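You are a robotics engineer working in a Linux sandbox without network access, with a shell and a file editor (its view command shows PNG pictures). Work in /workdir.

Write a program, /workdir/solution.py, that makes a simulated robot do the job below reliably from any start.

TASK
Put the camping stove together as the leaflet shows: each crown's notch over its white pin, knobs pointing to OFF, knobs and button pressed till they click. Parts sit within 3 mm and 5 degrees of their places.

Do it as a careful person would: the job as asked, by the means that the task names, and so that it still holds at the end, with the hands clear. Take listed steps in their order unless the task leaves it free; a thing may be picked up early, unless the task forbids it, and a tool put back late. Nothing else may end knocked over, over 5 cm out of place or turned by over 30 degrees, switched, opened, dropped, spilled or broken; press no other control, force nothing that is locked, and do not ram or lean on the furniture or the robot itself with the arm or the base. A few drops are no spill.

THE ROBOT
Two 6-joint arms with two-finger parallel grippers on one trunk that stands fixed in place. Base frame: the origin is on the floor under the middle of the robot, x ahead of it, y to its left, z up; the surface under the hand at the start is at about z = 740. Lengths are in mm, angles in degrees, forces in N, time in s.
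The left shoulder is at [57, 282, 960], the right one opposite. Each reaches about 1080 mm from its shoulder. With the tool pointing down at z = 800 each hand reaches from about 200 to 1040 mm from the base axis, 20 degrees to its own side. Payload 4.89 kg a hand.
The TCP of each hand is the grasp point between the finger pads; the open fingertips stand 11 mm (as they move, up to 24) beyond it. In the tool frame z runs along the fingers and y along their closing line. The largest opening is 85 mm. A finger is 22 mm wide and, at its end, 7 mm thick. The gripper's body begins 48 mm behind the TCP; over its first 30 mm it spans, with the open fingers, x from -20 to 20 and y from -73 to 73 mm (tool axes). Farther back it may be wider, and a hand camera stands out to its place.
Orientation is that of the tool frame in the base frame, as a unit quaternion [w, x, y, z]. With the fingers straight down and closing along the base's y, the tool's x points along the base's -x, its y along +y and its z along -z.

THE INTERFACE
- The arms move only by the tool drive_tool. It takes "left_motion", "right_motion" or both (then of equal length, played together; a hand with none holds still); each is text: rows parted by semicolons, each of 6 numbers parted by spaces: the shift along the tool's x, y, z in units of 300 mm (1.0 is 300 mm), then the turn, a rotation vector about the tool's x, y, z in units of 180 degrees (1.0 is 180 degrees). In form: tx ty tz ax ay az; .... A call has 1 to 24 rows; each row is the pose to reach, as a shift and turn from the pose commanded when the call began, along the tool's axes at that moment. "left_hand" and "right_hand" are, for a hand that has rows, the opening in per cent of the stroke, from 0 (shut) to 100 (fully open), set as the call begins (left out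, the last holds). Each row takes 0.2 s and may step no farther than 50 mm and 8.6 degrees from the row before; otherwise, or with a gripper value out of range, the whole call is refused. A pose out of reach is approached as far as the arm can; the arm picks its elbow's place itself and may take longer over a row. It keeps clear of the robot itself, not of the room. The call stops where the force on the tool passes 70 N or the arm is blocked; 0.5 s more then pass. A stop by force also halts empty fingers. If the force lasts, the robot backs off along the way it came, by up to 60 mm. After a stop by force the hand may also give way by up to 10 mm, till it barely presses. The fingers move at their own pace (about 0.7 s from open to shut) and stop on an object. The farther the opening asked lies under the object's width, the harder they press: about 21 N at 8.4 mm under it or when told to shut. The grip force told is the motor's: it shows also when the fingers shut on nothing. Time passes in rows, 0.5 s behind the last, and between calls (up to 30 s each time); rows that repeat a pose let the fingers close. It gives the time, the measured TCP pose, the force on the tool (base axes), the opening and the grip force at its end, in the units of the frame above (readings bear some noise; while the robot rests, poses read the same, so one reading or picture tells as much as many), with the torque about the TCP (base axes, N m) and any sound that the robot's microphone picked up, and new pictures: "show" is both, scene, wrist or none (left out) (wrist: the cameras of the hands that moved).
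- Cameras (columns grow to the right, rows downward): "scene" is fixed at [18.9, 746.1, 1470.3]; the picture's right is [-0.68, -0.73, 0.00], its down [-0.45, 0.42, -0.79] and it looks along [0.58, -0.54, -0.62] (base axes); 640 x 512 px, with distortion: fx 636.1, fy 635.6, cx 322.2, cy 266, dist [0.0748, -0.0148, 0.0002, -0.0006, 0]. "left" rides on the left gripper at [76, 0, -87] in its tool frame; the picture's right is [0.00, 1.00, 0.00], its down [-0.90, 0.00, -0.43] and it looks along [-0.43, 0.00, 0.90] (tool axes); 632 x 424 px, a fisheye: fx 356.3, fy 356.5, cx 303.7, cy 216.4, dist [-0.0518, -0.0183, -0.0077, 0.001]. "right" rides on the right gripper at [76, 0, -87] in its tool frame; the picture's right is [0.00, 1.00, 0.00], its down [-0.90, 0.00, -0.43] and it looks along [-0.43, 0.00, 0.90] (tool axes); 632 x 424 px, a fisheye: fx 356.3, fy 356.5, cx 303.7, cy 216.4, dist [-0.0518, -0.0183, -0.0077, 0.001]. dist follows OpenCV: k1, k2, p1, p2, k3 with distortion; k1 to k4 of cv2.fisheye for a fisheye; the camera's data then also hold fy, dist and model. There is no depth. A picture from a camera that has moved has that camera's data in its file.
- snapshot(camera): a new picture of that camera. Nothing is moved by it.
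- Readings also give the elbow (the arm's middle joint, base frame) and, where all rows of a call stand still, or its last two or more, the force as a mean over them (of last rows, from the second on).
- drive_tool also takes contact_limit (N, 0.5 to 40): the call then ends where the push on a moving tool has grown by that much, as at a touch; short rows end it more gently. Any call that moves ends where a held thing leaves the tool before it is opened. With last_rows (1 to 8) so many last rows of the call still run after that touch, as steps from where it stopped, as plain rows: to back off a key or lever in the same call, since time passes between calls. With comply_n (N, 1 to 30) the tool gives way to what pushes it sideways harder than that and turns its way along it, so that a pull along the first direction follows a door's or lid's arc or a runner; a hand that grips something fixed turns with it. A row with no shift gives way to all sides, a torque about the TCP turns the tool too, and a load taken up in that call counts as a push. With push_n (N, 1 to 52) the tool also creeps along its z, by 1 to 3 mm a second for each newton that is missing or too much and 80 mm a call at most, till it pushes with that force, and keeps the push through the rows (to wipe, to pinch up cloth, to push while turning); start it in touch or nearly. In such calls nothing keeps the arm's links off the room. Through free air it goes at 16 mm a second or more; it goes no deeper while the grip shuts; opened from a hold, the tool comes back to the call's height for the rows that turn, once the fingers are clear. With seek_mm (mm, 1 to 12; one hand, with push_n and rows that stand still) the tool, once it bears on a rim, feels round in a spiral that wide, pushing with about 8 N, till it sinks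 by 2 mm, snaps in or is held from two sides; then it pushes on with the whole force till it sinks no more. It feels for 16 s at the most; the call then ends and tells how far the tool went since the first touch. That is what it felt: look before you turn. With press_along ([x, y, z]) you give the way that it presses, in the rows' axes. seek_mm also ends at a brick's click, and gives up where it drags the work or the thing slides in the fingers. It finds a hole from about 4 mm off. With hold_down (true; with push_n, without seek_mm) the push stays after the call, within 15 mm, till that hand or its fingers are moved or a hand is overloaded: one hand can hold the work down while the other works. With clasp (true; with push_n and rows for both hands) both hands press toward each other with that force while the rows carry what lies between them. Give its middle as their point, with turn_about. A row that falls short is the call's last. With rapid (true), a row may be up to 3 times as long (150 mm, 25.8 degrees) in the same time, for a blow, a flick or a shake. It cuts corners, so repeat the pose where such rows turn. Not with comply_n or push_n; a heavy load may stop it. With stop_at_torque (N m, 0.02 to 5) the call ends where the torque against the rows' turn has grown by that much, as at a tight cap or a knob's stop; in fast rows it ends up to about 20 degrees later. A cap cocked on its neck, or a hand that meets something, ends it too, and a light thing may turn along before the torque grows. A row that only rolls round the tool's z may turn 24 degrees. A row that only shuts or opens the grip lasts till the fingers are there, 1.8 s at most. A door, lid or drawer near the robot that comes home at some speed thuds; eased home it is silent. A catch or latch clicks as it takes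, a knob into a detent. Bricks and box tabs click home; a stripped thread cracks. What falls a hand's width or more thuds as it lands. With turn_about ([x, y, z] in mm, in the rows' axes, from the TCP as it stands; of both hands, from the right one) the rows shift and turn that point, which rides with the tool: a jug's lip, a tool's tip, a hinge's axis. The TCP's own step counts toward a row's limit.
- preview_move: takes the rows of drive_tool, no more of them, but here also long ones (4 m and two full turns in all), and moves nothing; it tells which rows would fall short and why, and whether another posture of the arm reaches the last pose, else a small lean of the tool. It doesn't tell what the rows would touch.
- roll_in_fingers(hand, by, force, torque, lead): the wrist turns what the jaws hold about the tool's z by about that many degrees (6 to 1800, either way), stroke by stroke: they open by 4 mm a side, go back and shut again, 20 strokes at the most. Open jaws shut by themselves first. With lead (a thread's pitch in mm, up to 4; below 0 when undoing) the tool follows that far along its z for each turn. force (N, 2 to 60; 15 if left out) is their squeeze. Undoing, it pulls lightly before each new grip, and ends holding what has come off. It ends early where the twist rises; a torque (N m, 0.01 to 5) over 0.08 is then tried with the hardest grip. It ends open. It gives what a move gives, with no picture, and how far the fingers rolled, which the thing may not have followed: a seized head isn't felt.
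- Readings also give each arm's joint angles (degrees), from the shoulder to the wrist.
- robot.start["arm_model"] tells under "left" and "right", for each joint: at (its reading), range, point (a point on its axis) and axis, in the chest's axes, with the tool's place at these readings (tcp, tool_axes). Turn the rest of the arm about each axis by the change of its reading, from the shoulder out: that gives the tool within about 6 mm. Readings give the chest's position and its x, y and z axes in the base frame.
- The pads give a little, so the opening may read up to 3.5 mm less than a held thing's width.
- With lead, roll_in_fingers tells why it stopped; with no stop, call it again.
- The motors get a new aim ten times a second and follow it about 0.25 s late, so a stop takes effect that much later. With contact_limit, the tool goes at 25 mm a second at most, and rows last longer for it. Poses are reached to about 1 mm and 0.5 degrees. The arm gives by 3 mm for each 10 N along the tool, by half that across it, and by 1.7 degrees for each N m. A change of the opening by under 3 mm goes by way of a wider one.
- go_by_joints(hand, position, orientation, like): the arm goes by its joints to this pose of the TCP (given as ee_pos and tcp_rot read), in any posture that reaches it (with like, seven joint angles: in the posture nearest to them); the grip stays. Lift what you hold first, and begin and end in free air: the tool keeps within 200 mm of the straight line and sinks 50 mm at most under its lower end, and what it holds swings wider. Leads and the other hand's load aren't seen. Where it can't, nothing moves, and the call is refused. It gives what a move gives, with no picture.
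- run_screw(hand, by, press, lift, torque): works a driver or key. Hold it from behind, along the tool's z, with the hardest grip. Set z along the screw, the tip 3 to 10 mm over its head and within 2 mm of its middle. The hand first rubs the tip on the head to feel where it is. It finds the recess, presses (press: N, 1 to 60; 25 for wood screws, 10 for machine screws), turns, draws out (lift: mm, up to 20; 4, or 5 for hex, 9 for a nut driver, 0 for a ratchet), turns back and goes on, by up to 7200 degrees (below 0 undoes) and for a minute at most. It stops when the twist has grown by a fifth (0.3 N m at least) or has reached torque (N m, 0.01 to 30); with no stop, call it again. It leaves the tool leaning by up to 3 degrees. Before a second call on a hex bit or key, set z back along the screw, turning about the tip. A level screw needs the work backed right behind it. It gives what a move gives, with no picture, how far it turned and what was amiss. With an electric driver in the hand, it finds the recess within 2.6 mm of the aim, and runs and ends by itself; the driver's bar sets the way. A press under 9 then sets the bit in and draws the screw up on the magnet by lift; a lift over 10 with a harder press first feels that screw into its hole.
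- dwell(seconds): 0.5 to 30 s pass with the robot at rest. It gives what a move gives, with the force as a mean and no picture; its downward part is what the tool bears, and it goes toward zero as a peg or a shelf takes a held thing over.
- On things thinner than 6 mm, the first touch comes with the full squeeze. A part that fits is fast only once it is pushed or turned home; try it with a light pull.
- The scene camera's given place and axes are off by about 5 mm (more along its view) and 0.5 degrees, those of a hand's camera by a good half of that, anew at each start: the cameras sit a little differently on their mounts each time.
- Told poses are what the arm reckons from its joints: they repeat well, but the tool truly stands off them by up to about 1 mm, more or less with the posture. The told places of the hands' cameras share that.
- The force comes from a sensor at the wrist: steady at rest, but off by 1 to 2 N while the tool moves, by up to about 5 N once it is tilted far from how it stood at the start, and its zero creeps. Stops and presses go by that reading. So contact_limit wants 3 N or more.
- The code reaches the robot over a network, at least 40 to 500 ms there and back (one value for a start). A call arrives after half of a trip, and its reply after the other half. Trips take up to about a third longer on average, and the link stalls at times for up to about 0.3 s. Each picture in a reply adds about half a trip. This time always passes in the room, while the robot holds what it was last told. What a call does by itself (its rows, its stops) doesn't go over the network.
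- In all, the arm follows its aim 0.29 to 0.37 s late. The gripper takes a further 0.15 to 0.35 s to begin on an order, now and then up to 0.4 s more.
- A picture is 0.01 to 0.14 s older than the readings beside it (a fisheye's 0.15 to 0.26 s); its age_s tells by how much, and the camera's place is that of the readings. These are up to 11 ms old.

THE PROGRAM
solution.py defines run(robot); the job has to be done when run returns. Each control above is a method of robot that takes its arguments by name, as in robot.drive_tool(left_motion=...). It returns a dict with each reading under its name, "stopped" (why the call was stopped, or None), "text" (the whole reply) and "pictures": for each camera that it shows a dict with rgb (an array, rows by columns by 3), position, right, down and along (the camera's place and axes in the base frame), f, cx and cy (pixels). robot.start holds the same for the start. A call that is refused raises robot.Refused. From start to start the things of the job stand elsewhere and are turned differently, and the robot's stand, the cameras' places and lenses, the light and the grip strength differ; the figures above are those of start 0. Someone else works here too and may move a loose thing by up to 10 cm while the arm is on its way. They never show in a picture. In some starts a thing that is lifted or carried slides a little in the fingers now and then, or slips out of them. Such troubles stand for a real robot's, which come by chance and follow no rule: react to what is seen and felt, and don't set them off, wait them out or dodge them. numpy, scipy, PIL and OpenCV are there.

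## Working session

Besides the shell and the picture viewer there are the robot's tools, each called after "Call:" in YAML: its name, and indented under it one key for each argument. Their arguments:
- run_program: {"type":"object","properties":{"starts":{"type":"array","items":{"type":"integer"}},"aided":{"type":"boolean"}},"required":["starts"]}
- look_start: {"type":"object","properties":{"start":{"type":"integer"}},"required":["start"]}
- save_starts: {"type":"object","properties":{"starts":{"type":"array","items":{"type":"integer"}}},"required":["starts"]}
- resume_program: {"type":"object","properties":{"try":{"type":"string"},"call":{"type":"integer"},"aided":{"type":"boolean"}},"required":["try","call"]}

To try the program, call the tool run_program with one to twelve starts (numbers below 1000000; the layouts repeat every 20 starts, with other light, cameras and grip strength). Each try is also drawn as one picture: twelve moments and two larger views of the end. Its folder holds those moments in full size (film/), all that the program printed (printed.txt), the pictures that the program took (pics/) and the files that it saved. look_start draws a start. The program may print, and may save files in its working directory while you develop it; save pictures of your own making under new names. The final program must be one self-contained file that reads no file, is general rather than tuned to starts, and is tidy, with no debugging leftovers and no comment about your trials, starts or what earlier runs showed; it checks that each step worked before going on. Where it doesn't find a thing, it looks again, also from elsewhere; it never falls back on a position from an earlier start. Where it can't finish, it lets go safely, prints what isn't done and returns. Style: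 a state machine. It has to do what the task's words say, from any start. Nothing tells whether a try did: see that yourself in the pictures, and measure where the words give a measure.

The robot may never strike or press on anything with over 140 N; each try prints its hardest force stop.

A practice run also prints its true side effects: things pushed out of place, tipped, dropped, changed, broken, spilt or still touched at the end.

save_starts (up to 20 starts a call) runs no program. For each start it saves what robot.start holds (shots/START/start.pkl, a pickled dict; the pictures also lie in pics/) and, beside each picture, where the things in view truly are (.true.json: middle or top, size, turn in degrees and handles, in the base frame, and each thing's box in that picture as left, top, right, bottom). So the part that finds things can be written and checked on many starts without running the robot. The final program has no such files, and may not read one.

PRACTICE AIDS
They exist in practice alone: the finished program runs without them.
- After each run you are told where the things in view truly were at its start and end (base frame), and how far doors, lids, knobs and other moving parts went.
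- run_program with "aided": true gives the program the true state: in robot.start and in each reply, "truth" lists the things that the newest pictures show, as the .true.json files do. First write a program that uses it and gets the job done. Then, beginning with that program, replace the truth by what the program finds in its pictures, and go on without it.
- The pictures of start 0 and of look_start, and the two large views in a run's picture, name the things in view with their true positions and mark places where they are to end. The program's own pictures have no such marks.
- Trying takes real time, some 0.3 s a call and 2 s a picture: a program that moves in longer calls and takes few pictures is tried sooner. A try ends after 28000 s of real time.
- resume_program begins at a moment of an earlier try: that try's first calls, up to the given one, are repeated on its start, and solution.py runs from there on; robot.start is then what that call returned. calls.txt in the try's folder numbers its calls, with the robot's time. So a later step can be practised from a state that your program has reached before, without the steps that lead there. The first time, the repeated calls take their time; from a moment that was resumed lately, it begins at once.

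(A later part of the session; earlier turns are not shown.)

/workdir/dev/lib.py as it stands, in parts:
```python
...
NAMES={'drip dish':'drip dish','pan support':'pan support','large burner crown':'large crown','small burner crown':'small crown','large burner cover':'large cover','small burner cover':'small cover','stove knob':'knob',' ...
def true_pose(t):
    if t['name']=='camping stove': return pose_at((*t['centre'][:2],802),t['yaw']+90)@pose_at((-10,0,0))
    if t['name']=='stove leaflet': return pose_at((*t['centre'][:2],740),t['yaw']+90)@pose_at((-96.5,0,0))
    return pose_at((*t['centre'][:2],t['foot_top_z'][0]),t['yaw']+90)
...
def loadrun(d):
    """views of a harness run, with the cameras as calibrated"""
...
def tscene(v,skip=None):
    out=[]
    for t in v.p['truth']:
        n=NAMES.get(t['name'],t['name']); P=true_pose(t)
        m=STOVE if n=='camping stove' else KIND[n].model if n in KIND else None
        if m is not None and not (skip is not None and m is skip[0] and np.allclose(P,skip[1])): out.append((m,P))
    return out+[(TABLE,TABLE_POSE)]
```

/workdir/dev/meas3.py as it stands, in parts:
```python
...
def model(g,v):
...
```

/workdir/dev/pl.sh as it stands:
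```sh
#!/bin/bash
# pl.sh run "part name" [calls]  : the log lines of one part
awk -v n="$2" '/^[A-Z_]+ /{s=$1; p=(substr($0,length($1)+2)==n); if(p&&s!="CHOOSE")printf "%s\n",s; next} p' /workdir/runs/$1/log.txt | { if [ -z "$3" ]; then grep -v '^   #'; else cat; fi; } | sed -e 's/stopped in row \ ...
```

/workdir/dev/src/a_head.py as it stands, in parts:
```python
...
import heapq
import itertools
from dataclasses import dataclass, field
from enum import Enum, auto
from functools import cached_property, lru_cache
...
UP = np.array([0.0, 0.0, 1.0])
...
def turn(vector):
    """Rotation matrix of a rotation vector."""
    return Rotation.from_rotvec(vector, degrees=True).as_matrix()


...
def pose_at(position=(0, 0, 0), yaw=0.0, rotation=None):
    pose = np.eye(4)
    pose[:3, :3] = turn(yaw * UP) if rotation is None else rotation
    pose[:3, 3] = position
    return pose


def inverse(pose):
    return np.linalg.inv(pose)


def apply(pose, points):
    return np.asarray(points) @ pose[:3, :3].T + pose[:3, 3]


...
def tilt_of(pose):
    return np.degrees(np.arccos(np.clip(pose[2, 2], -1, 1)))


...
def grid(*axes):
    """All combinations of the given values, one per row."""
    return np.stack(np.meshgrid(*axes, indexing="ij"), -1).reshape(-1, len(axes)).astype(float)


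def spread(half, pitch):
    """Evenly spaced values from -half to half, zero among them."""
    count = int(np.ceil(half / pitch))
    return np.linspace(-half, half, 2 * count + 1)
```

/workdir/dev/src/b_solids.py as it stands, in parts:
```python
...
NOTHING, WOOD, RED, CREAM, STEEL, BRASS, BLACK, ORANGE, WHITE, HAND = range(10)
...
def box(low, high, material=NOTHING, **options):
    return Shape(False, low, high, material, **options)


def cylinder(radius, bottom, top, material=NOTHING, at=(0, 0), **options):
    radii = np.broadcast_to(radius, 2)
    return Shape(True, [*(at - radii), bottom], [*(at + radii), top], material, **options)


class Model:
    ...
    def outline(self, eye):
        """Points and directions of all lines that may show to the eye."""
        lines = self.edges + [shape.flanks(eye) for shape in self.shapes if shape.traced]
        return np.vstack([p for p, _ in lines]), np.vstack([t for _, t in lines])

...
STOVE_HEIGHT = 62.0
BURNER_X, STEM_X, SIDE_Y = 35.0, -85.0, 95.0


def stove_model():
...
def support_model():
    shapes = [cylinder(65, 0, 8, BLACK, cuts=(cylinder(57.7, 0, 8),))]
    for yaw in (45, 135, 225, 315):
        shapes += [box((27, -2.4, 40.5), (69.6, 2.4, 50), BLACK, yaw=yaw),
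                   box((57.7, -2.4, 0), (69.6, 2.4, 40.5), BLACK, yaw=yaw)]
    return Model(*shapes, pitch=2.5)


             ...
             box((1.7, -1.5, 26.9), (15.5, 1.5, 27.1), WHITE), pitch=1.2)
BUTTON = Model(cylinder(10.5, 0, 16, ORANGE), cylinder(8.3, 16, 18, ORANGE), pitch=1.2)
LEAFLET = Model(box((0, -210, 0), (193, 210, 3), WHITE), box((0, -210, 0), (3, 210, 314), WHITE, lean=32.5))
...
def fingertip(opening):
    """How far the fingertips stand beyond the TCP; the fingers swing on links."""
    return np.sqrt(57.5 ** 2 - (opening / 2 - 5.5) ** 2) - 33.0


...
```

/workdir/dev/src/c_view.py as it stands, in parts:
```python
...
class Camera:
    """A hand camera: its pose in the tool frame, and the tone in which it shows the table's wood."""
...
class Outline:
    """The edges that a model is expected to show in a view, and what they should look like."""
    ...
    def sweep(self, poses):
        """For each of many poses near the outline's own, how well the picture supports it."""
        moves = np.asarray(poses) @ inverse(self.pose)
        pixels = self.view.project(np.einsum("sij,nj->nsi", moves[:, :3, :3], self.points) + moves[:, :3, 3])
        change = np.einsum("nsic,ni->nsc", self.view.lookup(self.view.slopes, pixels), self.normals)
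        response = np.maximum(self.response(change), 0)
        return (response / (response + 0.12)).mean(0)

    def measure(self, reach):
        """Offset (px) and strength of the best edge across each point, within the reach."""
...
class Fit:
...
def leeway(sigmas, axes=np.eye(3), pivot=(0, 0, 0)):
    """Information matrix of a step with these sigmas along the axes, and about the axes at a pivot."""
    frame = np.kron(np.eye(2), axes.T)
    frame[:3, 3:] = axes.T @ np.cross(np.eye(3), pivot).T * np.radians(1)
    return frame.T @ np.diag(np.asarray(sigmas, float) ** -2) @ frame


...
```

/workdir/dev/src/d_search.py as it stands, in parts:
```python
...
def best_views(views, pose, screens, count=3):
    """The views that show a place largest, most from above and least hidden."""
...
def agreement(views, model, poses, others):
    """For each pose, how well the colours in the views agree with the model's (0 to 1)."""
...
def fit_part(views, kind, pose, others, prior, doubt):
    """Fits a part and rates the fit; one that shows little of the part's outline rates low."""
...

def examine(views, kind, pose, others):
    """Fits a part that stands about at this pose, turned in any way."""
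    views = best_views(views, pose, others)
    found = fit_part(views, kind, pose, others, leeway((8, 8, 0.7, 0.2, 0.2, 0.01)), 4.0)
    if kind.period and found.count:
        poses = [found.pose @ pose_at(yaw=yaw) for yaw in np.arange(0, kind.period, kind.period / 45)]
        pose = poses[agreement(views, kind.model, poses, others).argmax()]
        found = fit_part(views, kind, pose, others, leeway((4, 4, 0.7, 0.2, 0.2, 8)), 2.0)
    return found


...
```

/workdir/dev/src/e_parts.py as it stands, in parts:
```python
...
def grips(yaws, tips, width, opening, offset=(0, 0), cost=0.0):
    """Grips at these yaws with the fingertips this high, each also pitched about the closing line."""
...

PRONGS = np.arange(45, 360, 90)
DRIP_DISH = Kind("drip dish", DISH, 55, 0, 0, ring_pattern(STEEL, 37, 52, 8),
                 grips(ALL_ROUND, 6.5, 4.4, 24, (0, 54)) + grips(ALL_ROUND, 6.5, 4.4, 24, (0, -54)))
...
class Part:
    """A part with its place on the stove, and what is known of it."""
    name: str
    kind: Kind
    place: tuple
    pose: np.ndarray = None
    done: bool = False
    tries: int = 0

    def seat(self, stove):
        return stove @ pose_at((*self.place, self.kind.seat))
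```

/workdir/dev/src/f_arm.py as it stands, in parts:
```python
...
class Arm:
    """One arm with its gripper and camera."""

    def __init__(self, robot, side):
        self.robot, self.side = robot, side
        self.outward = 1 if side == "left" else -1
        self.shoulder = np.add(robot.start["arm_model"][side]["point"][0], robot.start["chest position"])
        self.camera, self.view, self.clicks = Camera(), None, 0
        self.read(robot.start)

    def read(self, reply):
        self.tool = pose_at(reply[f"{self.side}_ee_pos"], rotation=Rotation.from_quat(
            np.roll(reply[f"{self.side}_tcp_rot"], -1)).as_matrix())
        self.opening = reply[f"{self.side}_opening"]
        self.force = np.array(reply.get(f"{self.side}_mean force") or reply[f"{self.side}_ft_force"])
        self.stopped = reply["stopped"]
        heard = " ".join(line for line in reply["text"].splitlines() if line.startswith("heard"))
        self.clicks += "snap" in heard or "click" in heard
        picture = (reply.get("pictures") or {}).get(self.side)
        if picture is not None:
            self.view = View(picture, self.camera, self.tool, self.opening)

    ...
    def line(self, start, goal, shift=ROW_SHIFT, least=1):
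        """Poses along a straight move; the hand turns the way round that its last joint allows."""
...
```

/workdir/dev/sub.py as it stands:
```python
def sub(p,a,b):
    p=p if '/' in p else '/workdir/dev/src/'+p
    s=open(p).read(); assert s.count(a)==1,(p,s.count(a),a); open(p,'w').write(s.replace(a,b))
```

```bash
cd /workdir; bash dev/pl.sh 010_start21 "left knob" c; bash dev/pl.sh 010_start21 "igniter button" c | head -60
```

```text
APPROACH  #132 t397 l rows 19 [ 401.1 540.1 1083. ] F [-1. 0.7 0.2] op 18.7 
 #133 t403 r rows 22 {'right_hand': 32, 'show': 'wrist'} [ 772.8 -279.1 838.4] F [ 0.3 -0.1 0.1] op 28.6 
 examine knob [ 772.7 -278.5 741.2] sup 0.98 q 0.92 n 166 err[-0.3 -0.5 1.2] yaw -1.0 tilt 0.1/0
GRASP  #134 t404 r rows 1 [ 773.4 -278.1 824.8] F [ 0.3 -0.5 -0.1] op 28.6 
 #135 t408 r rows 14 {'contact_limit': 5.0} [ 772.2 -278.6 779.6] F [ 0.1 -0.3 0.3] op 28.6 
 #136 t410 r rows 5 {'right_hand': 0.0} [ 772.2 -278.6 779.6] F [ 0.5 -0.4 0.2] op 11.9 
CARRY  #137 t412 r rows 4 [ 772.1 -279.2 839.9] F [ 0.5 -0.3 -0.2] op 11.9 
 #138 t417 r rows 22 {'show': 'wrist'} [643.2 111.6 903.7] F [ 0.3 -0. 0.3] op 11.9 
ALIGN  hold sup 0.93 q 0.86 n 112 slid [ 0.9 0.2 -1.5 -0.1 0.4 1.3] err[-2.2 -0. 2.8] yaw -1.2 tilt 0.8/1
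 stove_in sup 0.82 q 0.00 n 1441 [ 0.1 0.2 -0. 0.1 -0.1 -0. ] err[-0.2 0.1 0.2] yaw -0.1 tilt 0.1/0
 #139 t420 r rows 7 {'show': 'wrist'} [644.9 111.5 866.6] F [ 0.3 -0.5 0.5] op 11.9 
 hold sup 0.99 q 0.94 n 119 slid [ 1. 0.2 -1.5 -0. 0.2 1.3] err[-1.6 -0.4 2.6] yaw -1.4 tilt 0.7/1
 stove_in sup 0.85 q 0.00 n 1223 [ 0.3 0.1 -0.3 0. -0.1 -0. ] err[ 0.1 -0. -0. ] yaw -0.1 tilt 0.1/0
SEAT  #140 t423 r rows 3 [644.9 111.6 863.8] F [ 0.4 -0.5 0.2] op 11.9 
 #141 t425 r rows 14 {'contact_limit': 5.0} [644. 111.8 853.8] F [-1. -0.6 0.6] op 11.9 ['touch@8
 #142 t427 r rows 3 [644.5 112.2 854.1] F [-2.3 -0.8 1.3] op 11.9 
PRESS  #143 t428 r rows 5 [644.2 112.2 853.8] F [-1.9 -1.4 3.7] op 11.9 
 #144 t430 r rows 5 [644. 111.6 853.1] F [-4.2 -1.1 7.6] op 11.9 
 #145 t432 r rows 5 [643.8 111.9 847.8] F [-4.8 -1.7 3.3] op 11.9 
 #146 t434 r rows 5 [643.7 111.8 845.4] F [-3.9 -1.7 2.2] op 11.9 
 #147 t436 r rows 5 [643.6 111.8 844.6] F [-4.3 -2.1 3.5] op 11.9 
 #148 t437 r rows 5 [643.3 111.7 843.6] F [-5.7 -2.9 5.8] op 11.9 ['heard: snap']
RELEASE  left 2.7 [-6.1 -2.4 5.6]
 #149 t438 r rows 2 [643.3 111.6 843.6] F [-3.9 -1.9 1.5] op 11.9 
 #150 t441 r rows 5 {'right_hand': 30} [643.3 111.6 843.6] F [ 0.2 -0.8 -0. ] op 25.8 
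 #151 t443 r rows 7 {'show': 'wrist'} [644.6 111.8 903.2] F [ 0.3 -0.9 -0.1] op 25.8 
CHECK  inspect left knob sup 0.98 q 0.94 n 167 [-1.3 -0.1 3. -0.2 -0.6 2.1] err[-1.4 -0.4 2.9] yaw 1.1 tilt 0.7/0
 stove_in sup 0.83 q 0.00 n 1617 [ 0.4 0.4 -0.2 0.1 -0.1 0.1] err[0.1 0.2 0.1] yaw 0.0 tilt 0.1/0
 plan left pitch 0 w 12 seating True cost 0.0 [642.4 111.4 807.1]
APPROACH  #152 t449 r rows 20 [ 396.3 -537.8 1082.8] F [-0.2 -1. 0.1] op 25.8 
 #153 t454 l rows 17 {'left_hand': 32, 'show': 'wrist'} [642.1 111.3 905.4] F [-0.1 -0.6 0.1] op 27.9 
 examine knob [642.8 111.6 807.3] sup 0.99 q 0.94 n 165 err[-1.2 -0.4 3.3] yaw 1.1 tilt 0.7/0
GRASP  #154 t455 l rows 1 [642.8 112. 890.7] F [-0.3 0.1 0.7] op 27.9 
 #155 t459 l rows 14 {'contact_limit': 5.0} [643.4 111.5 845.5] F [-0.2 0.1 0. ] op 27.9 
 #156 t461 l rows 5 {'left_hand': 0.0} [643.4 111.9 845.6] F [-0.3 1.4 0.1] op 11.9 
CARRY  #157 t463 l rows 4 [642.6 111.3 905.8] F [ 0. 0. -0.4] op 11.9 ['heard: pop']
 #158 t464 l rows 4 {'show': 'wrist'} [643.6 112.1 902.4] F [-0.5 -0.2 0.2] op 11.9 
ALIGN  hold sup 0.93 q 0.85 n 108 slid [ 1.6 -0. -0.7 -0.1 -0. 0.3] err[-1.8 0.2 3.6] yaw -0.3 tilt 0.3/0
 stove_in sup 0.84 q 0.00 n 1327 [ 0.5 0.2 -0. 0.1 -0.1 0. ] err[ 0.3 -0. 0.2] yaw -0.1 tilt 0.1/0
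 #159 t467 l rows 6 {'show': 'wrist'} [645.4 110.8 868.3] F [-0.3 -0.2 -0.1] op 11.9 
 hold sup 0.98 q 0.91 n 115 slid [ 0.6 0. 0.6 0.1 0.7 -0. ] err[-1.5 -0.3 2.2] yaw -0.0 tilt 0.5/0
 stove_in sup 0.84 q 0.00 n 1019 [ 0.4 0.2 -0.2 0. -0.1 0. ] err[0.2 0.1 0.1] yaw -0.0 tilt 0.1/0
SEAT  #160 t470 l rows 3 [645.1 112.2 865.8] F [-0.4 0.2 0.1] op 11.9 
 #161 t472 l rows 14 {'contact_limit': 5.0} [643.6 111.6 855.7] F [-1. 0. 1.] op 11.9 ['touch@8
 #162 t474 l rows 3 [644. 112.1 855.9] F [-1.1 -0.4 1.1] op 11.9 
PRESS  #163 t475 l rows 5 [643.7 111.9 855.4] F [-1.8 -0.3 3.8] op 11.9 
 #164 t477 l rows 5 [643.4 112.1 852.3] F [-3.2 -0.4 2.9] op 11.9 
 #165 t479 l rows 5 [643.5 111.6 850. ] F [-2.9 0.2 0.9] op 11.9 
 #166 t481 l rows 5 [643.5 112. 847.8] F [-4.4 -0.4 1.5] op 11.9 
 #167 t482 l rows 5 [643.7 111.9 846.5] F [-4.7 -0.4 2.5] op 11.9 
 #168 t484 l rows 5 [643.3 111.8 845.7] F [-5.5 -0.3 6.3] op 11.9 ['heard: snap']
RELEASE  left 2.6 [-5.1 -0.5 6.2]
 #169 t485 l rows 2 [643.3 111.8 845.7] F [-4.1 -0.6 1.9] op 11.9 
 #170 t488 l rows 5 {'left_hand': 30} [643.3 111.8 845.7] F [0. 0.2 0.7] op 25.8 
 #171 t490 l rows 7 {'show': 'wrist'} [644. 112. 906.3] F [-0.2 0.2 -0.4] op 25.8 
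CHECK  inspect left knob sup 0.99 q 0.94 n 167 [-0.9 -0.4 2.2 -0.6 0.1 0.9] err[-1. -0.6 2.3] yaw 0.8 tilt 0.6/0
 stove_in sup 0.86 q 0.00 n 1410 [ 0.4 0.1 0.2 0.1 -0.1 0. ] err[ 0.1 -0.1 0.4] yaw -0.0 tilt 0.1/0

APPROACH  #201 t580 r rows 24 {'right_hand': 45} [ 638.1 -381.7 951.4] F [ 0.7 -0.9 0.3] op 39.4 
 #202 t582 r rows 10 {'right_hand': 45, 'show': 'wrist'} [ 636.8 -436.9 829.9] F [ 0.6 -0.9 0.2] op 39.4 
 examine igniter button [ 637.5 -437.1 739.6] sup 1.00 q 0.84 n 64 err[-0.5 -0.1 -0.4] yaw 0.0 tilt 0.0/0
GRASP  #203 t584 r rows 1 [ 637. -436.8 814.9] F [ 0.7 -0.7 0.5] op 39.4 
 #204 t587 r rows 14 {'contact_limit': 5.0} [ 637.9 -437.6 770. ] F [ 0.5 -0.7 -0.1] op 39.4 
 #205 t590 r rows 5 {'right_hand': 0.0} [ 637.9 -437.5 770. ] F [ 0.4 -0.8 0.4] op 20.4 
CARRY  #206 t591 r rows 4 [ 638. -437.6 829.3] F [ 0.4 -0.7 0.2] op 20.4 
 #207 t596 r rows 23 {'show': 'wrist'} [639.6 16.6 896.7] F [ 0.5 -0.5 0.4] op 20.4 
ALIGN  hold sup 1.00 q 0.42 n 38 slid [ 0.5 0.2 0.5 -0.2 -0.6 0. ] err[ 0.6 -0.1 -0.1] yaw 0.0 tilt 0.7/0
 stove_in sup 0.77 q 0.00 n 1190 [ 0. 0.1 0.3 0. -0.1 -0. ] err[-0.2 -0.1 0.6] yaw -0.1 tilt 0.1/0
 #208 t600 r rows 6 {'show': 'wrist'} [642.3 16. 860.9] F [ 0.5 -0.5 0.1] op 20.4 
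 hold sup 1.00 q 0.42 n 38 slid [ 0.7 0.2 0.3 -0.2 -0.8 -0. ] err[ 0.9 -0.5 -0.7] yaw 0.0 tilt 0.5/1
 stove_in sup 0.75 q 0.00 n 1045 [ 0.1 0.4 0.3 0. -0.1 -0. ] err[-0.1 0.2 0.6] yaw -0.1 tilt 0.1/0
SEAT  #209 t603 r rows 3 [642.8 17. 858. ] F [ 0.2 -0.8 0.5] op 20.4 
 #210 t606 r rows 14 {'contact_limit': 5.0} [643. 16.5 834.1] F [ 0.6 -1.1 1.2] op 20.4 ['heard: snap', 'touch@14
 #211 t608 r rows 3 [643. 16.3 834.1] F [ 2.2 -1.9 0.3] op 20.4 
PRESS  #212 t609 r rows 5 [643. 16.3 834.1] F [ 2.6 -2.4 1.9] op 20.4 
 #213 t611 r rows 5 [643. 16.3 834.1] F [ 1.5 -2.8 6.1] op 20.4 
RELEASE  left -0.9 [ 1.3 -2. 5.6]
 #214 t612 r rows 2 [643. 16.3 834.1] F [ 1.7 -2.7 4.1] op 20.4 
 #215 t615 r rows 5 {'right_hand': 41} [643. 16.3 834.1] F [ 0.2 -0.7 0.2] op 35.7 
 #216 t617 r rows 7 {'show': 'wrist'} [642. 16.8 892.4] F [ 0.5 -0.9 -0.4] op 35.7 
CHECK  inspect igniter button sup 1.00 q 0.90 n 63 [ 0.2 0. -0.9 0.4 -0.4 -0. ] err[ 0.1 0.1 -0.5] yaw 0.0 tilt 0.7/0
 stove_in sup 0.79 q 0.00 n 1196 [-0.1 0.2 0.1 -0. -0.1 -0.1] err[-0.3 0.1 0.4] yaw -0.2 tilt 0.1/0
REVIEW FINISH  #217 t623 r rows 18 [ 399.9 -540.1 1080.4] F [-0.3 -1.1 0.4] op 35.7 
```

```bash
cd /workdir; bash dev/pl.sh 010_start22 "igniter button" c | grep -n -i -E "heard|RELEASE|PRESS" | head -20; bash dev/pl.sh 010_start26 "large crown" c | cut -c1-170; bash dev/pl.sh 010_start26 "small crown" | head -14
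```

```text
20:PRESS  #179 t568 r rows 5 [630.3 192.4 846. ] F [ 0.2 -1.1 -0.1] op 20.3 
41:PRESS  #194 t602 r rows 5 [630.1 192. 838.1] F [-2.3 -3. 4.1] op 20.3 
57:PRESS  #204 t626 r rows 5 [630.2 192.1 840.1] F [-2.8 -3.2 2.3] op 20.3 
75:PRESS  #216 t653 r rows 5 [630. 191.8 838.2] F [-1.8 -2.9 3.4] op 20.3 
82:RELEASE  left -0.1 [-1.3 -1.2 4.8]
93: #227 t678 r rows 5 {'right_hand': 0.0} [627. 188.5 833.3] F [-0.5 0.2 0.7] op 20.8 ['heard: snap']
94:CARRY  #228 t680 r rows 4 [627. 188.9 892.8] F [ 0.5 0.4 -0.6] op 20.8 ['heard: pop']
99:SET_DOWN  #231 t689 r rows 23 {'contact_limit': 5.0} [626.5 188.5 833.2] F [ 0.2 -0.1 0.6] op 20.8 ['heard: snap', 'touch@22
101:RELEASE  left 0.7 [ 0.2 -0.2 0.3]
112:CARRY  #240 t708 r rows 4 [626.4 188.7 892.5] F [ 0.1 0.1 -0.7] op 20.8 ['heard: pop']
117:SET_DOWN  #243 t718 r rows 23 {'contact_limit': 5.0} [626.5 188.5 832.8] F [0.4 0.4 0.5] op 20.8 ['heard: snap', 'touch@22
119:RELEASE  left 0.7 [0.1 0.1 0.4]
130:CARRY  #252 t737 r rows 4 [626.6 188.8 892.8] F [-0.5 0.6 -0.5] op 20.3 ['heard: pop']
137:RELEASE  left 9.5 [-0.3 0.2 -0.3]
153:SET_DOWN  #267 t775 r rows 23 {'contact_limit': 5.0} [626.8 188.8 831.8] F [ 1.7 1.9 -0.5] op 20.3 ['heard: snap', 'touch@23
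155:RELEASE  left -1.1 [ 1.6 2.1 -0.8]
166:CARRY  #276 t795 r rows 4 [625.7 187.7 891.9] F [ 0. 0.1 -0.2] op 20.3 ['heard: pop']
171:SET_DOWN  #279 t804 r rows 23 {'contact_limit': 5.0} [626.3 188.2 832.3] F [ 0.2 1.4 -1.3] op 20.3 ['heard: snap', 'touch@22
173:RELEASE  left -0.1 [ 0.1 1.2 -1.5]
184:CARRY  #288 t824 r rows 4 [626.5 188.4 891.7] F [ 0.1 -0.1 -1. ] op 20.3 ['heard: pop']
APPROACH  #47 t186 l rows 13 {'left_hand': 90, 'show': 'wrist'} [538.2 426.6 829.9] F [ 0.5 0. -0.5] op 77.5 
 examine large crown [537.3 426.6 740. ] sup 0.75 q 0.71 n 231 err[ 0.3 -0.4 0. ] yaw 1.0 tilt 0.0/0
GRASP  #48 t188 l rows 1 [537.8 427.4 814.3] F [ 0.4 -0.5 0.1] op 77.5 
 #49 t191 l rows 14 {'contact_limit': 5.0} [537.6 426.3 770.3] F [ 0.1 -0.2 -0.2] op 77.5 
 #50 t194 l rows 5 {'left_hand': 0.0} [537.8 426.2 770.4] F [-0.3 -0.5 1.6] op 57.7 
CARRY  #51 t196 l rows 4 [537. 425.9 830. ] F [-0.3 0.1 -1.4] op 57.7 
 #52 t201 l rows 20 {'show': 'wrist'} [693.3 134. 897.2] F [ 0.2 -0.3 -1.1] op 57.7 
ALIGN  hold sup 0.58 q 0.51 n 155 slid [ 0.2 0. 1.2 0.3 -0.3 -0.2] err[ 0.5 0. -0.7] yaw 1.4 tilt 0.7/0
 stove_in sup 0.76 q 0.00 n 1302 [ 1.1 -0.2 -0.8 0.1 -0. 0. ] err[ 1.5 0.2 -0.3] yaw 0.5 tilt 0.3/0
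 #53 t204 l rows 6 {'show': 'wrist'} [695.2 134.3 862.9] F [ 0.1 0. -1. ] op 57.7 
 hold sup 0.55 q 0.50 n 147 slid [ 0.3 0.1 1. 0.2 -0.3 0. ] err[0.6 0.3 0.2] yaw 1.6 tilt 0.7/1
 stove_in sup 0.79 q 0.00 n 1031 [ 0.3 0.4 -0.5 0.3 0.4 -0.1] err[0.7 0.7 0.1] yaw 0.4 tilt 0.7/0
SEAT  #54 t206 l rows 3 [695.4 134.4 860.5] F [ 0. -0.5 -1. ] op 57.7 
 #55 t209 l rows 14 {'contact_limit': 5.0} [694.3 135. 837.4] F [-0.2 0.5 0.9] op 57.7 ['touch@14
 #56 t211 l rows 3 [694.3 135. 837.4] F [0. 0.3 0.6] op 57.7 
RELEASE  left 0.8 [-0. 0.8 1.6]
 #57 t212 l rows 2 [694.2 135. 838.1] F [ 0.3 -0.2 -1.1] op 57.7 
 #58 t215 l rows 5 {'left_hand': 83} [694.2 134.9 838.1] F [-0.1 -0.3 -0.3] op 71.3 
 #59 t217 l rows 7 {'show': 'wrist'} [694.1 134.9 897.5] F [ 0.1 -0.2 -0.3] op 71.3 
CHECK  inspect large crown sup 0.73 q 0.71 n 227 [ 0.1 0.9 0.4 0.4 -0.9 -4.8] err[ 1.2 0.5 -0.7] yaw -3.4 tilt 1.1/0
 stove_in sup 0.77 q 0.00 n 1557 [ 1. 0.3 -0.8 0.2 0. 0.1] err[ 1.5 0.6 -0.2] yaw 0.5 tilt 0.4/0
 plan left pitch 0 w 57.0 seating True cost 0.1 [693.1 135.2 807.3]
APPROACH  #60 t222 l rows 15 {'left_hand': 90, 'show': 'wrist'} [693.6 135.3 897.5] F [ 0.1 0.3 -0. ] op 77.2 
 examine large crown [693.9 134.9 806.9] sup 0.79 q 0.76 n 250 err[ 0.9 -0.1 -0.1] yaw 1.0 tilt 0.9/0
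GRASP  #61 t223 l rows 1 [693.5 135.4 881.6] F [-0.1 -0.2 0. ] op 77.2 
 #62 t227 l rows 14 {'contact_limit': 5.0} [694.5 134.8 836. ] F [ 0.1 -0. -0.1] op 77.2 
 #63 t230 l rows 5 {'left_hand': 0.0} [694.4 134.6 836.2] F [-0.1 0.3 0. ] op 57.7 
CARRY  #64 t232 l rows 4 [693.7 134.8 896.4] F [ 0.2 0.2 -0.8] op 57.7 
 #65 t233 l rows 4 {'show': 'wrist'} [694.7 134. 897. ] F [ 0.1 -0.1 -1.1] op 57.7 
ALIGN  hold sup 0.65 q 0.56 n 183 slid [ 0.1 -0.1 0.2 -0.4 -0.2 2.6] err[0.9 0.1 0.1] yaw -1.3 tilt 0.7/1
 stove_in sup 0.79 q 0.00 n 839 [ 0.7 -0.7 -0.9 0.1 -0. 0.1] err[ 1.2 -0.3 -0.4] yaw 0.6 tilt 0.3/0
 #66 t236 l rows 6 {'show': 'wrist'} [694.6 133.2 862.2] F [-0.1 -0.2 -1.2] op 57.7 
 hold sup 0.66 q 0.60 n 187 slid [ 0.2 0. 0. -0.2 -0.2 2.8] err[ 0.2 -0.7 0.5] yaw -1.4 tilt 0.5/1
 stove_in sup 0.85 q 0.00 n 777 [ 0.8 -0.8 -0.4 0.1 0.1 0.1] err[ 1.3 -0.4 0.1] yaw 0.6 tilt 0.3/0
SEAT  #67 t238 l rows 3 [694.5 133.5 859.8] F [ 0.1 -0. -0.8] op 57.7 
 #68 t242 l rows 14 {'contact_limit': 5.0} [695.1 134. 836.4] F [ 0.2 -0.3 0.4] op 57.7 ['touch@14
 #69 t244 l rows 3 [695. 134. 836.4] F [ 0.1 -0.5 -0.1] op 57.7 
RELEASE  left -0.1 [ 0. -0.4 0.8]
 #70 t245 l rows 2 [695. 134. 836.4] F [ 0.2 -0.4 -0.2] op 57.7 
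 #71 t248 l rows 5 {'left_hand': 83} [695. 134. 836.4] F [ 0.2 -0.4 -0.1] op 71.3 
 #72 t250 l rows 7 {'show': 'wrist'} [695.8 133.3 896.6] F [-0.1 -0.3 -0.2] op 71.3 
CHECK  inspect large crown sup 0.75 q 0.72 n 231 [ 0.6 0.2 -0.3 -0.8 -0.9 1.7] err[ 1.4 -0.1 -0.5] yaw 0.3 tilt 1.0/0
 stove_in sup 0.78 q 0.00 n 885 [ 1. -0.5 -0.6 0.1 -0. 0.1] err[ 1.5 -0.2 -0.1] yaw 0.6 tilt 0.3/0
 plan left pitch 0 w 45.0 seating True cost 0.7 [470.3 -99.7 739.5]

APPROACH  examine small crown [ 470.2 -100. 740.4] sup 0.83 q 0.74 n 201 err[ 0.2 -0. 0.4] yaw -125.5 tilt 0.0/0
 plan right pitch 0 w 45.0 seating True cost 1.0 [ 470.2 -100. 740.4]
APPROACH  examine small crown [470.3 -99.9 740.1] sup 0.66 q 0.64 n 164 err[0.3 0.1 0.1] yaw -1.2 tilt 0.0/0
 plan left pitch 0 w 45.0 seating True cost 0.7 [470.3 -99.9 740.1]
APPROACH  examine small crown [469.6 -99.9 740.4] sup 0.84 q 0.76 n 199 err[-0.4 0.1 0.4] yaw -121.2 tilt 0.1/0
 plan right pitch 0 w 45.0 seating True cost 1.0 [469.6 -99.9 740.4]
APPROACH  examine small crown [ 470.2 -100.2 739.9] sup 0.67 q 0.66 n 169 err[ 0.2 -0.2 -0.1] yaw -1.4 tilt 0.1/0
 plan left pitch 0 w 45.0 seating True cost 0.7 [ 470.2 -100.2 739.9]
APPROACH  examine small crown [470.3 -99.9 740.5] sup 0.88 q 0.80 n 220 err[0.3 0.1 0.5] yaw 1.3 tilt 0.1/0
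GRASP CARRY ALIGN  hold sup 0.71 q 0.59 n 149 slid [-0.6 0. 0.6 0. -1. 0.3] err[ 0.6 0.2 -0.4] yaw 0.5 tilt 0.7/0
 stove_in sup 0.80 q 0.00 n 1032 [ 0.5 0.1 -0.7 0.1 -0. 0.1] err[ 1. 0.4 -0.1] yaw 0.6 tilt 0.3/0
 hold sup 0.70 q 0.62 n 148 slid [-0.7 0. 0.8 0.1 -1.3 0.1] err[ 0.3 -0.4 -0.4] yaw 0.7 tilt 0.6/1
 stove_in sup 0.84 q 0.00 n 930 [ 0.5 -0. -0.8 0.1 0. 0.2] err[ 1. 0.3 -0.2] yaw 0.7 tilt 0.3/0
SEAT RELEASE  left -0.6 [ 0.1 -0.6 0.5]
```

```bash
cd /workdir/dev; cat > ed1.py <<'EOF'
from sub import sub
sub('b_solids.py','''    shapes = [cylinder(65, 0, 8, BLACK, cuts=(cylinder(57.7, 0, 8),))]
    for yaw in (45, 135, 225, 315):
        shapes += [box((27, -2.4, 40.5), (69.6, 2.4, 50), BLACK, yaw=yaw),
                   box((57.7, -2.4, 0), (69.6, 2.4, 40.5), BLACK, yaw=yaw)]''','''    shapes = [cylinder(65, 0, 7.7, BLACK, cuts=(cylinder(57.4, 0, 7.7),))]
    for yaw in PRONGS:
        shapes += [box((28.2, -2.3, 40.4), (69.6, 2.3, 49.1), BLACK, yaw=yaw),
                   box((60.1, -2.3, 0), (69.6, 2.3, 40.4), BLACK, yaw=yaw)]''')
sub('b_solids.py','''BURNER_X, STEM_X, SIDE_Y = 35.0, -85.0, 95.0
''','''BURNER_X, STEM_X, SIDE_Y = 35.0, -85.0, 95.0
PRONGS = (45, 135, 225, 315)
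''')
sub('e_parts.py','''PRONGS = np.arange(45, 360, 90)
''','')
sub('b_solids.py','''cylinder(10.5, 0, 16, ORANGE), cylinder(8.3, 16, 18, ORANGE)''','''cylinder(10.4, 0, 15.7, ORANGE), cylinder(8.5, 15.7, 18, ORANGE)''')
sub('d_search.py','''def examine(views, kind, pose, others):
    """Fits a part that stands about at this pose, turned in any way."""
    views = best_views(views, pose, others)
    found = fit_part(views, kind, pose, others, leeway((8, 8, 0.7, 0.2, 0.2, 0.01)), 4.0)
    if kind.period and found.count:
        poses = [found.pose @ pose_at(yaw=yaw) for yaw in np.arange(0, kind.period, kind.period / 45)]
        pose = poses[agreement(views, kind.model, poses, others).argmax()]
        found = fit_part(views, kind, pose, others, leeway((4, 4, 0.7, 0.2, 0.2, 8)), 2.0)
    return found
''','''def edge_score(views, model, pose, others):
    """How much edge the views show where the model's outline would lie."""
    outlines = [Outline(view, model, pose, [view.hand, *others]) for view in views]
    strength = np.hstack([outline.measure(2.5)[1] for outline in outlines if len(outline)] + [0])
    return (strength / (strength + 0.12) - 0.3).sum()


def examine(views, kind, pose, others):
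    """Fits a part that stands about at this pose, turned in any way."""
    views = best_views(views, pose, others)
    found = fit_part(views, kind, pose, others, leeway((8, 8, 0.7, 0.2, 0.2, 0.01)), 4.0)
    if kind.period and found.quality > 0.08:
        poses = [found.pose @ pose_at(yaw=yaw) for yaw in np.arange(0, kind.period, kind.period / 45)]
        scores = np.array([agreement(views, kind.model, poses, others),
                           [edge_score(views, kind.model, pose, others) for pose in poses]])
        pose = poses[(scores / (scores.std(1, keepdims=True) + 1e-9)).sum(0).argmax()]
        found = fit_part(views, kind, pose, others, leeway((4, 4, 0.7, 0.2, 0.2, 8)), 2.0)
    return found
''')
EOF
python3 ed1.py; cat > u5.py <<'EOF'
from lib import *
# in-hand fits: errors against truth for variants; also with a wrong assumed hold (simulated slide)
import gc
def fh(view, kind, grip, hold, others, sp, multi):
    tool, pose = view.tool, view.tool @ hold
    pads = tool @ pose_at(fingertip(grip.width) * UP)
    sig = np.array([3, 1, 3, 1.5, sp, 3 if kind.period else 0.3])
    starts=[pose]
    if multi:
        sl=grid(spread(9,1),np.arange(-3,13),spread(12,4) if sp>2 else [0])
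        R={p:turn((0,p,0)) for p in set(sl[:,2])}
        rel=inverse(pads)@pose
        poses=[pads@pose_at((x,0,z),rotation=R[p])@rel for x,z,p in sl]
        o=Outline(view,kind.model,pose,[view.hand,*others])
        if len(o): starts.append(poses[(o.sweep(poses)*(1-0.1*np.linalg.norm(sl/(9,12,15),axis=1))).argmax()])
    F=[fit_part([view], kind, p, others, leeway(sig, tool[:3, :3], pads[:3,3] - p[:3, 3]), 3.0) for p in starts]
    return max(zip(F,(1.05,1)),key=lambda a:a[0].quality*a[1])[0]
res={}
rng=np.random.default_rng(0)
for d in sorted(glob.glob('/workdir/runs/'+sys.argv[1])):
    V,c,S=loadrun(d)
    for v in V:
        if v.p['state']!='align' or not v.st['plan'] or v.st['plan'][1] is None: continue
        k=PKIND[v.st['part']]; g=k.grips[v.st['plan'][1]]
        ts=[t for t in v.p['truth'] if NAMES.get(t['name'])==k.name]
        if not ts: continue
        t=min(ts,key=lambda t:np.linalg.norm(np.array(t['centre'])-v.tool[:3,3])); Q=true_pose(t)
        oth=tscene(v,(k.model,Q)); nom=inverse(g.tool)
        pads=pose_at(fingertip(g.width)*UP)
        wrong=pads@inverse(pose_at((rng.uniform(-4,4),0,6),rotation=turn((0,rng.uniform(-5,5),0))))@inverse(pads)@nom
        row=[]
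        for h,sp,m in ((nom,5,0),(nom,5,1),(nom,1,1),(wrong,5,0),(wrong,5,1),(wrong,1,1)):
            f=fh(v,k,g,h,oth,sp,m); c0=apply(f.pose,k.model.middle)-t['centre']
            row.append((np.hypot(*c0[:2]),abs(c0[2]),abs(tilt_of(f.pose)-t['tilt']),f.quality))
        res.setdefault(k.name,[]).append(row)
        for c in('rgb','log','slopes','likeness'): v.__dict__.pop(c,None)
    del V; gc.collect()
np.set_printoptions(precision=1)
for n,r in res.items():
    r=np.array(r); print(n,len(r))
    for i,l in enumerate(('xy','z','tilt')): print('  ',l,'med',np.median(r[:,:,i],0),'max',r[:,:,i].max(0))
    print('   q min',np.round(r[:,:,3].min(0)*100))
EOF
OMP_NUM_THREADS=1 timeout 560 python3 u5.py '010*'
```

```text
drip dish 12
   xy med [0.9 0.9 0.9 2.6 0.9 1. ] max [1.5 1.5 1.5 4.1 1.5 3.2]
   z med [0.4 0.4 0.4 2.9 0.4 0.5] max [1.  1.  1.  9.1 1.  1.5]
   tilt med [0.3 0.3 0.3 4.  0.3 0.4] max [ 0.5  0.5  0.5 10.4  0.6  2.4]
   q min [42. 42. 42. 11. 42. 34.]
large crown 8
   xy med [0.7 0.7 0.7 1.7 0.7 0.9] max [1.  1.  1.  2.4 1.  1.7]
   z med [0.3 0.3 0.3 6.6 0.4 0.6] max [0.6 0.6 0.5 8.7 0.6 1.8]
   tilt med [0.4 0.4 0.4 4.1 0.4 0.5] max [0.7 0.7 0.6 9.5 0.7 3. ]
   q min [50. 50. 50. 10. 50. 32.]
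small crown 6
   xy med [0.6 0.6 0.7 2.3 0.6 0.7] max [1.4 1.4 1.4 3.7 1.5 1.3]
   z med [0.2 0.2 0.1 6.4 0.2 0.3] max [0.4 0.4 0.4 8.7 0.4 1.1]
   tilt med [0.4 0.4 0.3 4.5 0.4 0.9] max [0.9 0.9 0.9 6.7 0.9 1.3]
   q min [47. 47. 47. 13. 47. 47.]
large cover 6
   xy med [0.8 0.8 0.8 0.7 0.7 0.9] max [1.3 1.3 1.3 3.3 1.3 1.7]
   z med [1.  1.  1.  1.  1.  1.6] max [1.3 1.3 1.2 5.6 1.1 2.3]
   tilt med [0.3 0.3 0.3 0.3 0.3 0.6] max [0.7 0.7 0.7 5.5 0.6 3.2]
   q min [90. 90. 90. 42. 90. 78.]
small cover 6
   xy med [0.8 0.8 0.8 0.9 0.7 0.8] max [1.3 1.3 1.3 1.6 1.1 1.9]
   z med [1.2 1.2 1.1 0.9 0.9 0.7] max [1.3 1.3 1.3 2.9 1.  2.1]
   tilt med [0.5 0.5 0.4 0.4 0.3 1.4] max [0.8 0.8 0.7 7.6 0.5 3.3]
   q min [92. 92. 92. 10. 92. 77.]
pan support 12
   xy med [0.5 0.5 0.4 0.6 0.5 0.9] max [1.6 1.6 1.7 3.7 1.6 2. ]
   z med [0.3 0.3 0.5 0.2 0.2 2.3] max [ 1.2  1.2  1.5 12.8  0.9  4. ]
   tilt med [0.7 0.7 0.7 0.7 0.7 1.7] max [0.8 0.8 0.9 5.6 1.2 6.1]
   q min [74. 74. 72.  4. 74. 42.]
knob 22
   xy med [0.6 0.6 0.6 0.7 0.7 0.7] max [1.3 1.3 1.3 2.2 1.2 1.5]
   z med [0.5 0.5 0.6 1.5 0.7 0.8] max [ 1.2  1.2  1.2 12.   1.9  2.2]
   tilt med [0.4 0.4 0.3 0.6 0.4 1. ] max [1.  1.  1.  6.1 2.7 4.9]
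   q min [81. 81. 82. 16. 81. 78.]
igniter button 10
   xy med [0.8 0.8 1.  1.8 1.  1. ] max [1.8 1.7 1.6 8.3 1.5 1.6]
   z med [0.6 0.6 0.7 8.3 0.7 0.6] max [ 3.6  1.2  1.2 11.5  2.2  1.9]
   tilt med [1.  1.  3.  2.4 2.3 2.4] max [2.7 4.  4.1 7.2 5.1 7.8]
   q min [12. 37. 38.  1. 35. 34.]
```

```bash
cd /workdir/dev; cat > ed2.py <<'EOF'
from sub import sub
sub('d_search.py','''    tool, pose = view.tool, view.tool @ hold
    pads = (tool @ pose_at(fingertip(grip.width) * UP))[:3, 3]
    sigmas = np.array([3, 1, 2, 1.5, 5, 3 if kind.period else 0.3])
    return fit_part([view], kind, pose, others, leeway(sigmas, tool[:3, :3], pads - pose[:3, 3]), 3.0)
''','''    pose, pads = view.tool @ hold, view.tool @ pose_at(fingertip(grip.width) * UP)
    outline = Outline(view, kind.model, pose, [view.hand, *others])
    if not len(outline):
        return Fit(pose)
    slides = grid(spread(9, 1), np.arange(-3, 13), spread(12, 4))
    poses = [pads @ pose_at((x, 0, z), rotation=turn((0, pitch, 0))) @ inverse(pads) @ pose
             for x, z, pitch in slides]
    slid = poses[(outline.sweep(poses) * (1 - 0.1 * np.linalg.norm(slides / (9, 12, 15), axis=1))).argmax()]
    sigmas = (3, 1, 3, 1.5, 5, 3 if kind.period else 0.3)
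    as_held, as_slid = (fit_part([view], kind, start, others,
                                 leeway(sigmas, pads[:3, :3], pads[:3, 3] - start[:3, 3]), 3.0)
                        for start in (pose, slid))
    return as_slid if as_slid.quality > 1.05 * as_held.quality else as_held
''')
sub('e_parts.py','''    done: bool = False
''','''    done: bool = False
    clicked: bool = False
''')
sub('f_arm.py','''    """One arm with its gripper and camera."""

    def __init__(self, robot, side):
        self.robot, self.side = robot, side
''','''    """One arm with its gripper and camera. What is heard while it moves is told to the listener."""

    def __init__(self, robot, side, listener):
        self.robot, self.side, self.listener = robot, side, listener
''')
sub('f_arm.py','''        self.camera, self.view, self.clicks = Camera(), None, 0
''','''        self.camera, self.view = Camera(), None
''')
sub('f_arm.py','''        heard = " ".join(line for line in reply["text"].splitlines() if line.startswith("heard"))
        self.clicks += "snap" in heard or "click" in heard
''','''        for sound in re.findall(r"\\w+", " ".join(re.findall(r"heard:(.*)", reply["text"]))):
            self.listener(sound)
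''')
sub('a_head.py','''import itertools
''','''import itertools
import re
''')
EOF
python3 ed2.py; grep -h "heard" ../runs/0{09,10}*/log.txt | grep -o "heard[^']*" | sort | uniq -c; grep -h -o "'stopped[^']*'" ../runs/0{09,10}*/log.txt | sed 's/[0-9]\+/N/g' | sort | uniq -c;  grep -h -B3 -A6 "LOST" ../runs/010_start2{4,6}/log.txt | cut -c1-250
```

```text
     16 heard: pop
     32 heard: snap
     51 'stopped in row N (left hand): the force on the tool changed by as much as was asked; the commanded pose now l'
     14 'stopped in row N (left hand): the force on the tool changed by as much as was asked; the commanded pose now li'
      1 'stopped in row N (left hand): the held thing left the tool; the commanded pose is now the measured one'
     35 'stopped in row N (right hand): the force on the tool changed by as much as was asked; the commanded pose now '
      3 'stopped in row N (right hand): the force on the tool changed by as much as was asked; the commanded pose now l'
      1 'stopped in row N (right hand): the held thing left the tool; the commanded pose is now the measured one'
CARRY left pan support
   #107 t329 r rows 4  [ 659.1 -333.7  863. ] F [-0.1 -0.1  0.1] op 0.0 ['stopped in row 4 (right hand): the held thing left the tool; the commanded pose is now the measured one']
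   #108 t331 r rows 5 {'show': 'wrist'} [ 659.1 -333.7  862.9] F [-0.1 -0.   0.3] op 0.0 
      LOST
   #109 t332 r rows 4  [ 659.1 -333.8  892.9] F [-0.3  0.1  0.8] op 0.0 
SEARCH left pan support
   #110 t334 r rows 6 {'right_hand': 100.0, 'show': 'wrist'} [ 692.1 -352.1 1020.2] F [-0.5  0.2  1.1] op 84.8 
   #111 t338 r rows 15 {'right_hand': 100.0, 'show': 'wrist'} [ 692.5 -352.3 1020.2] F [-0.4  0.   0.6] op 84.8 
      examine pan support [ 690.7 -351.4  738.9] sup 0.88 q 0.83 n 710 
CHOOSE left pan support
--
   #151 t506 l rows 5 {'left_hand': 0.0} [548.7 583.7 801.7] F [-0.3  0.1  0.4] op 4.7 
CARRY right pan support
   #152 t508 l rows 4  [548.8 583.7 861.2] F [ 0.  -0.4 -0.7] op 0.0 
      LOST
   #153 t509 l rows 4  [548.5 583.6 860.8] F [ 0.1 -0.3 -0.7] op 0.0 ['stopped in row 1 (left hand): the held thing left the tool; the commanded pose is now the measured one']
SEARCH right pan support
   #154 t511 l rows 7 {'left_hand': 100.0, 'show': 'wrist'} [ 584.9  573.1 1020.2] F [-0.1 -0.3 -0.3] op 85.2 
   #155 t515 l rows 15 {'left_hand': 100.0, 'show': 'wrist'} [ 585.7  572.8 1019.9] F [-0.3 -0.4 -0.5] op 85.2 
      examine pan support [565.7 578.5 739.9] sup 0.87 q 0.82 n 826 
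CHOOSE right pan support
```

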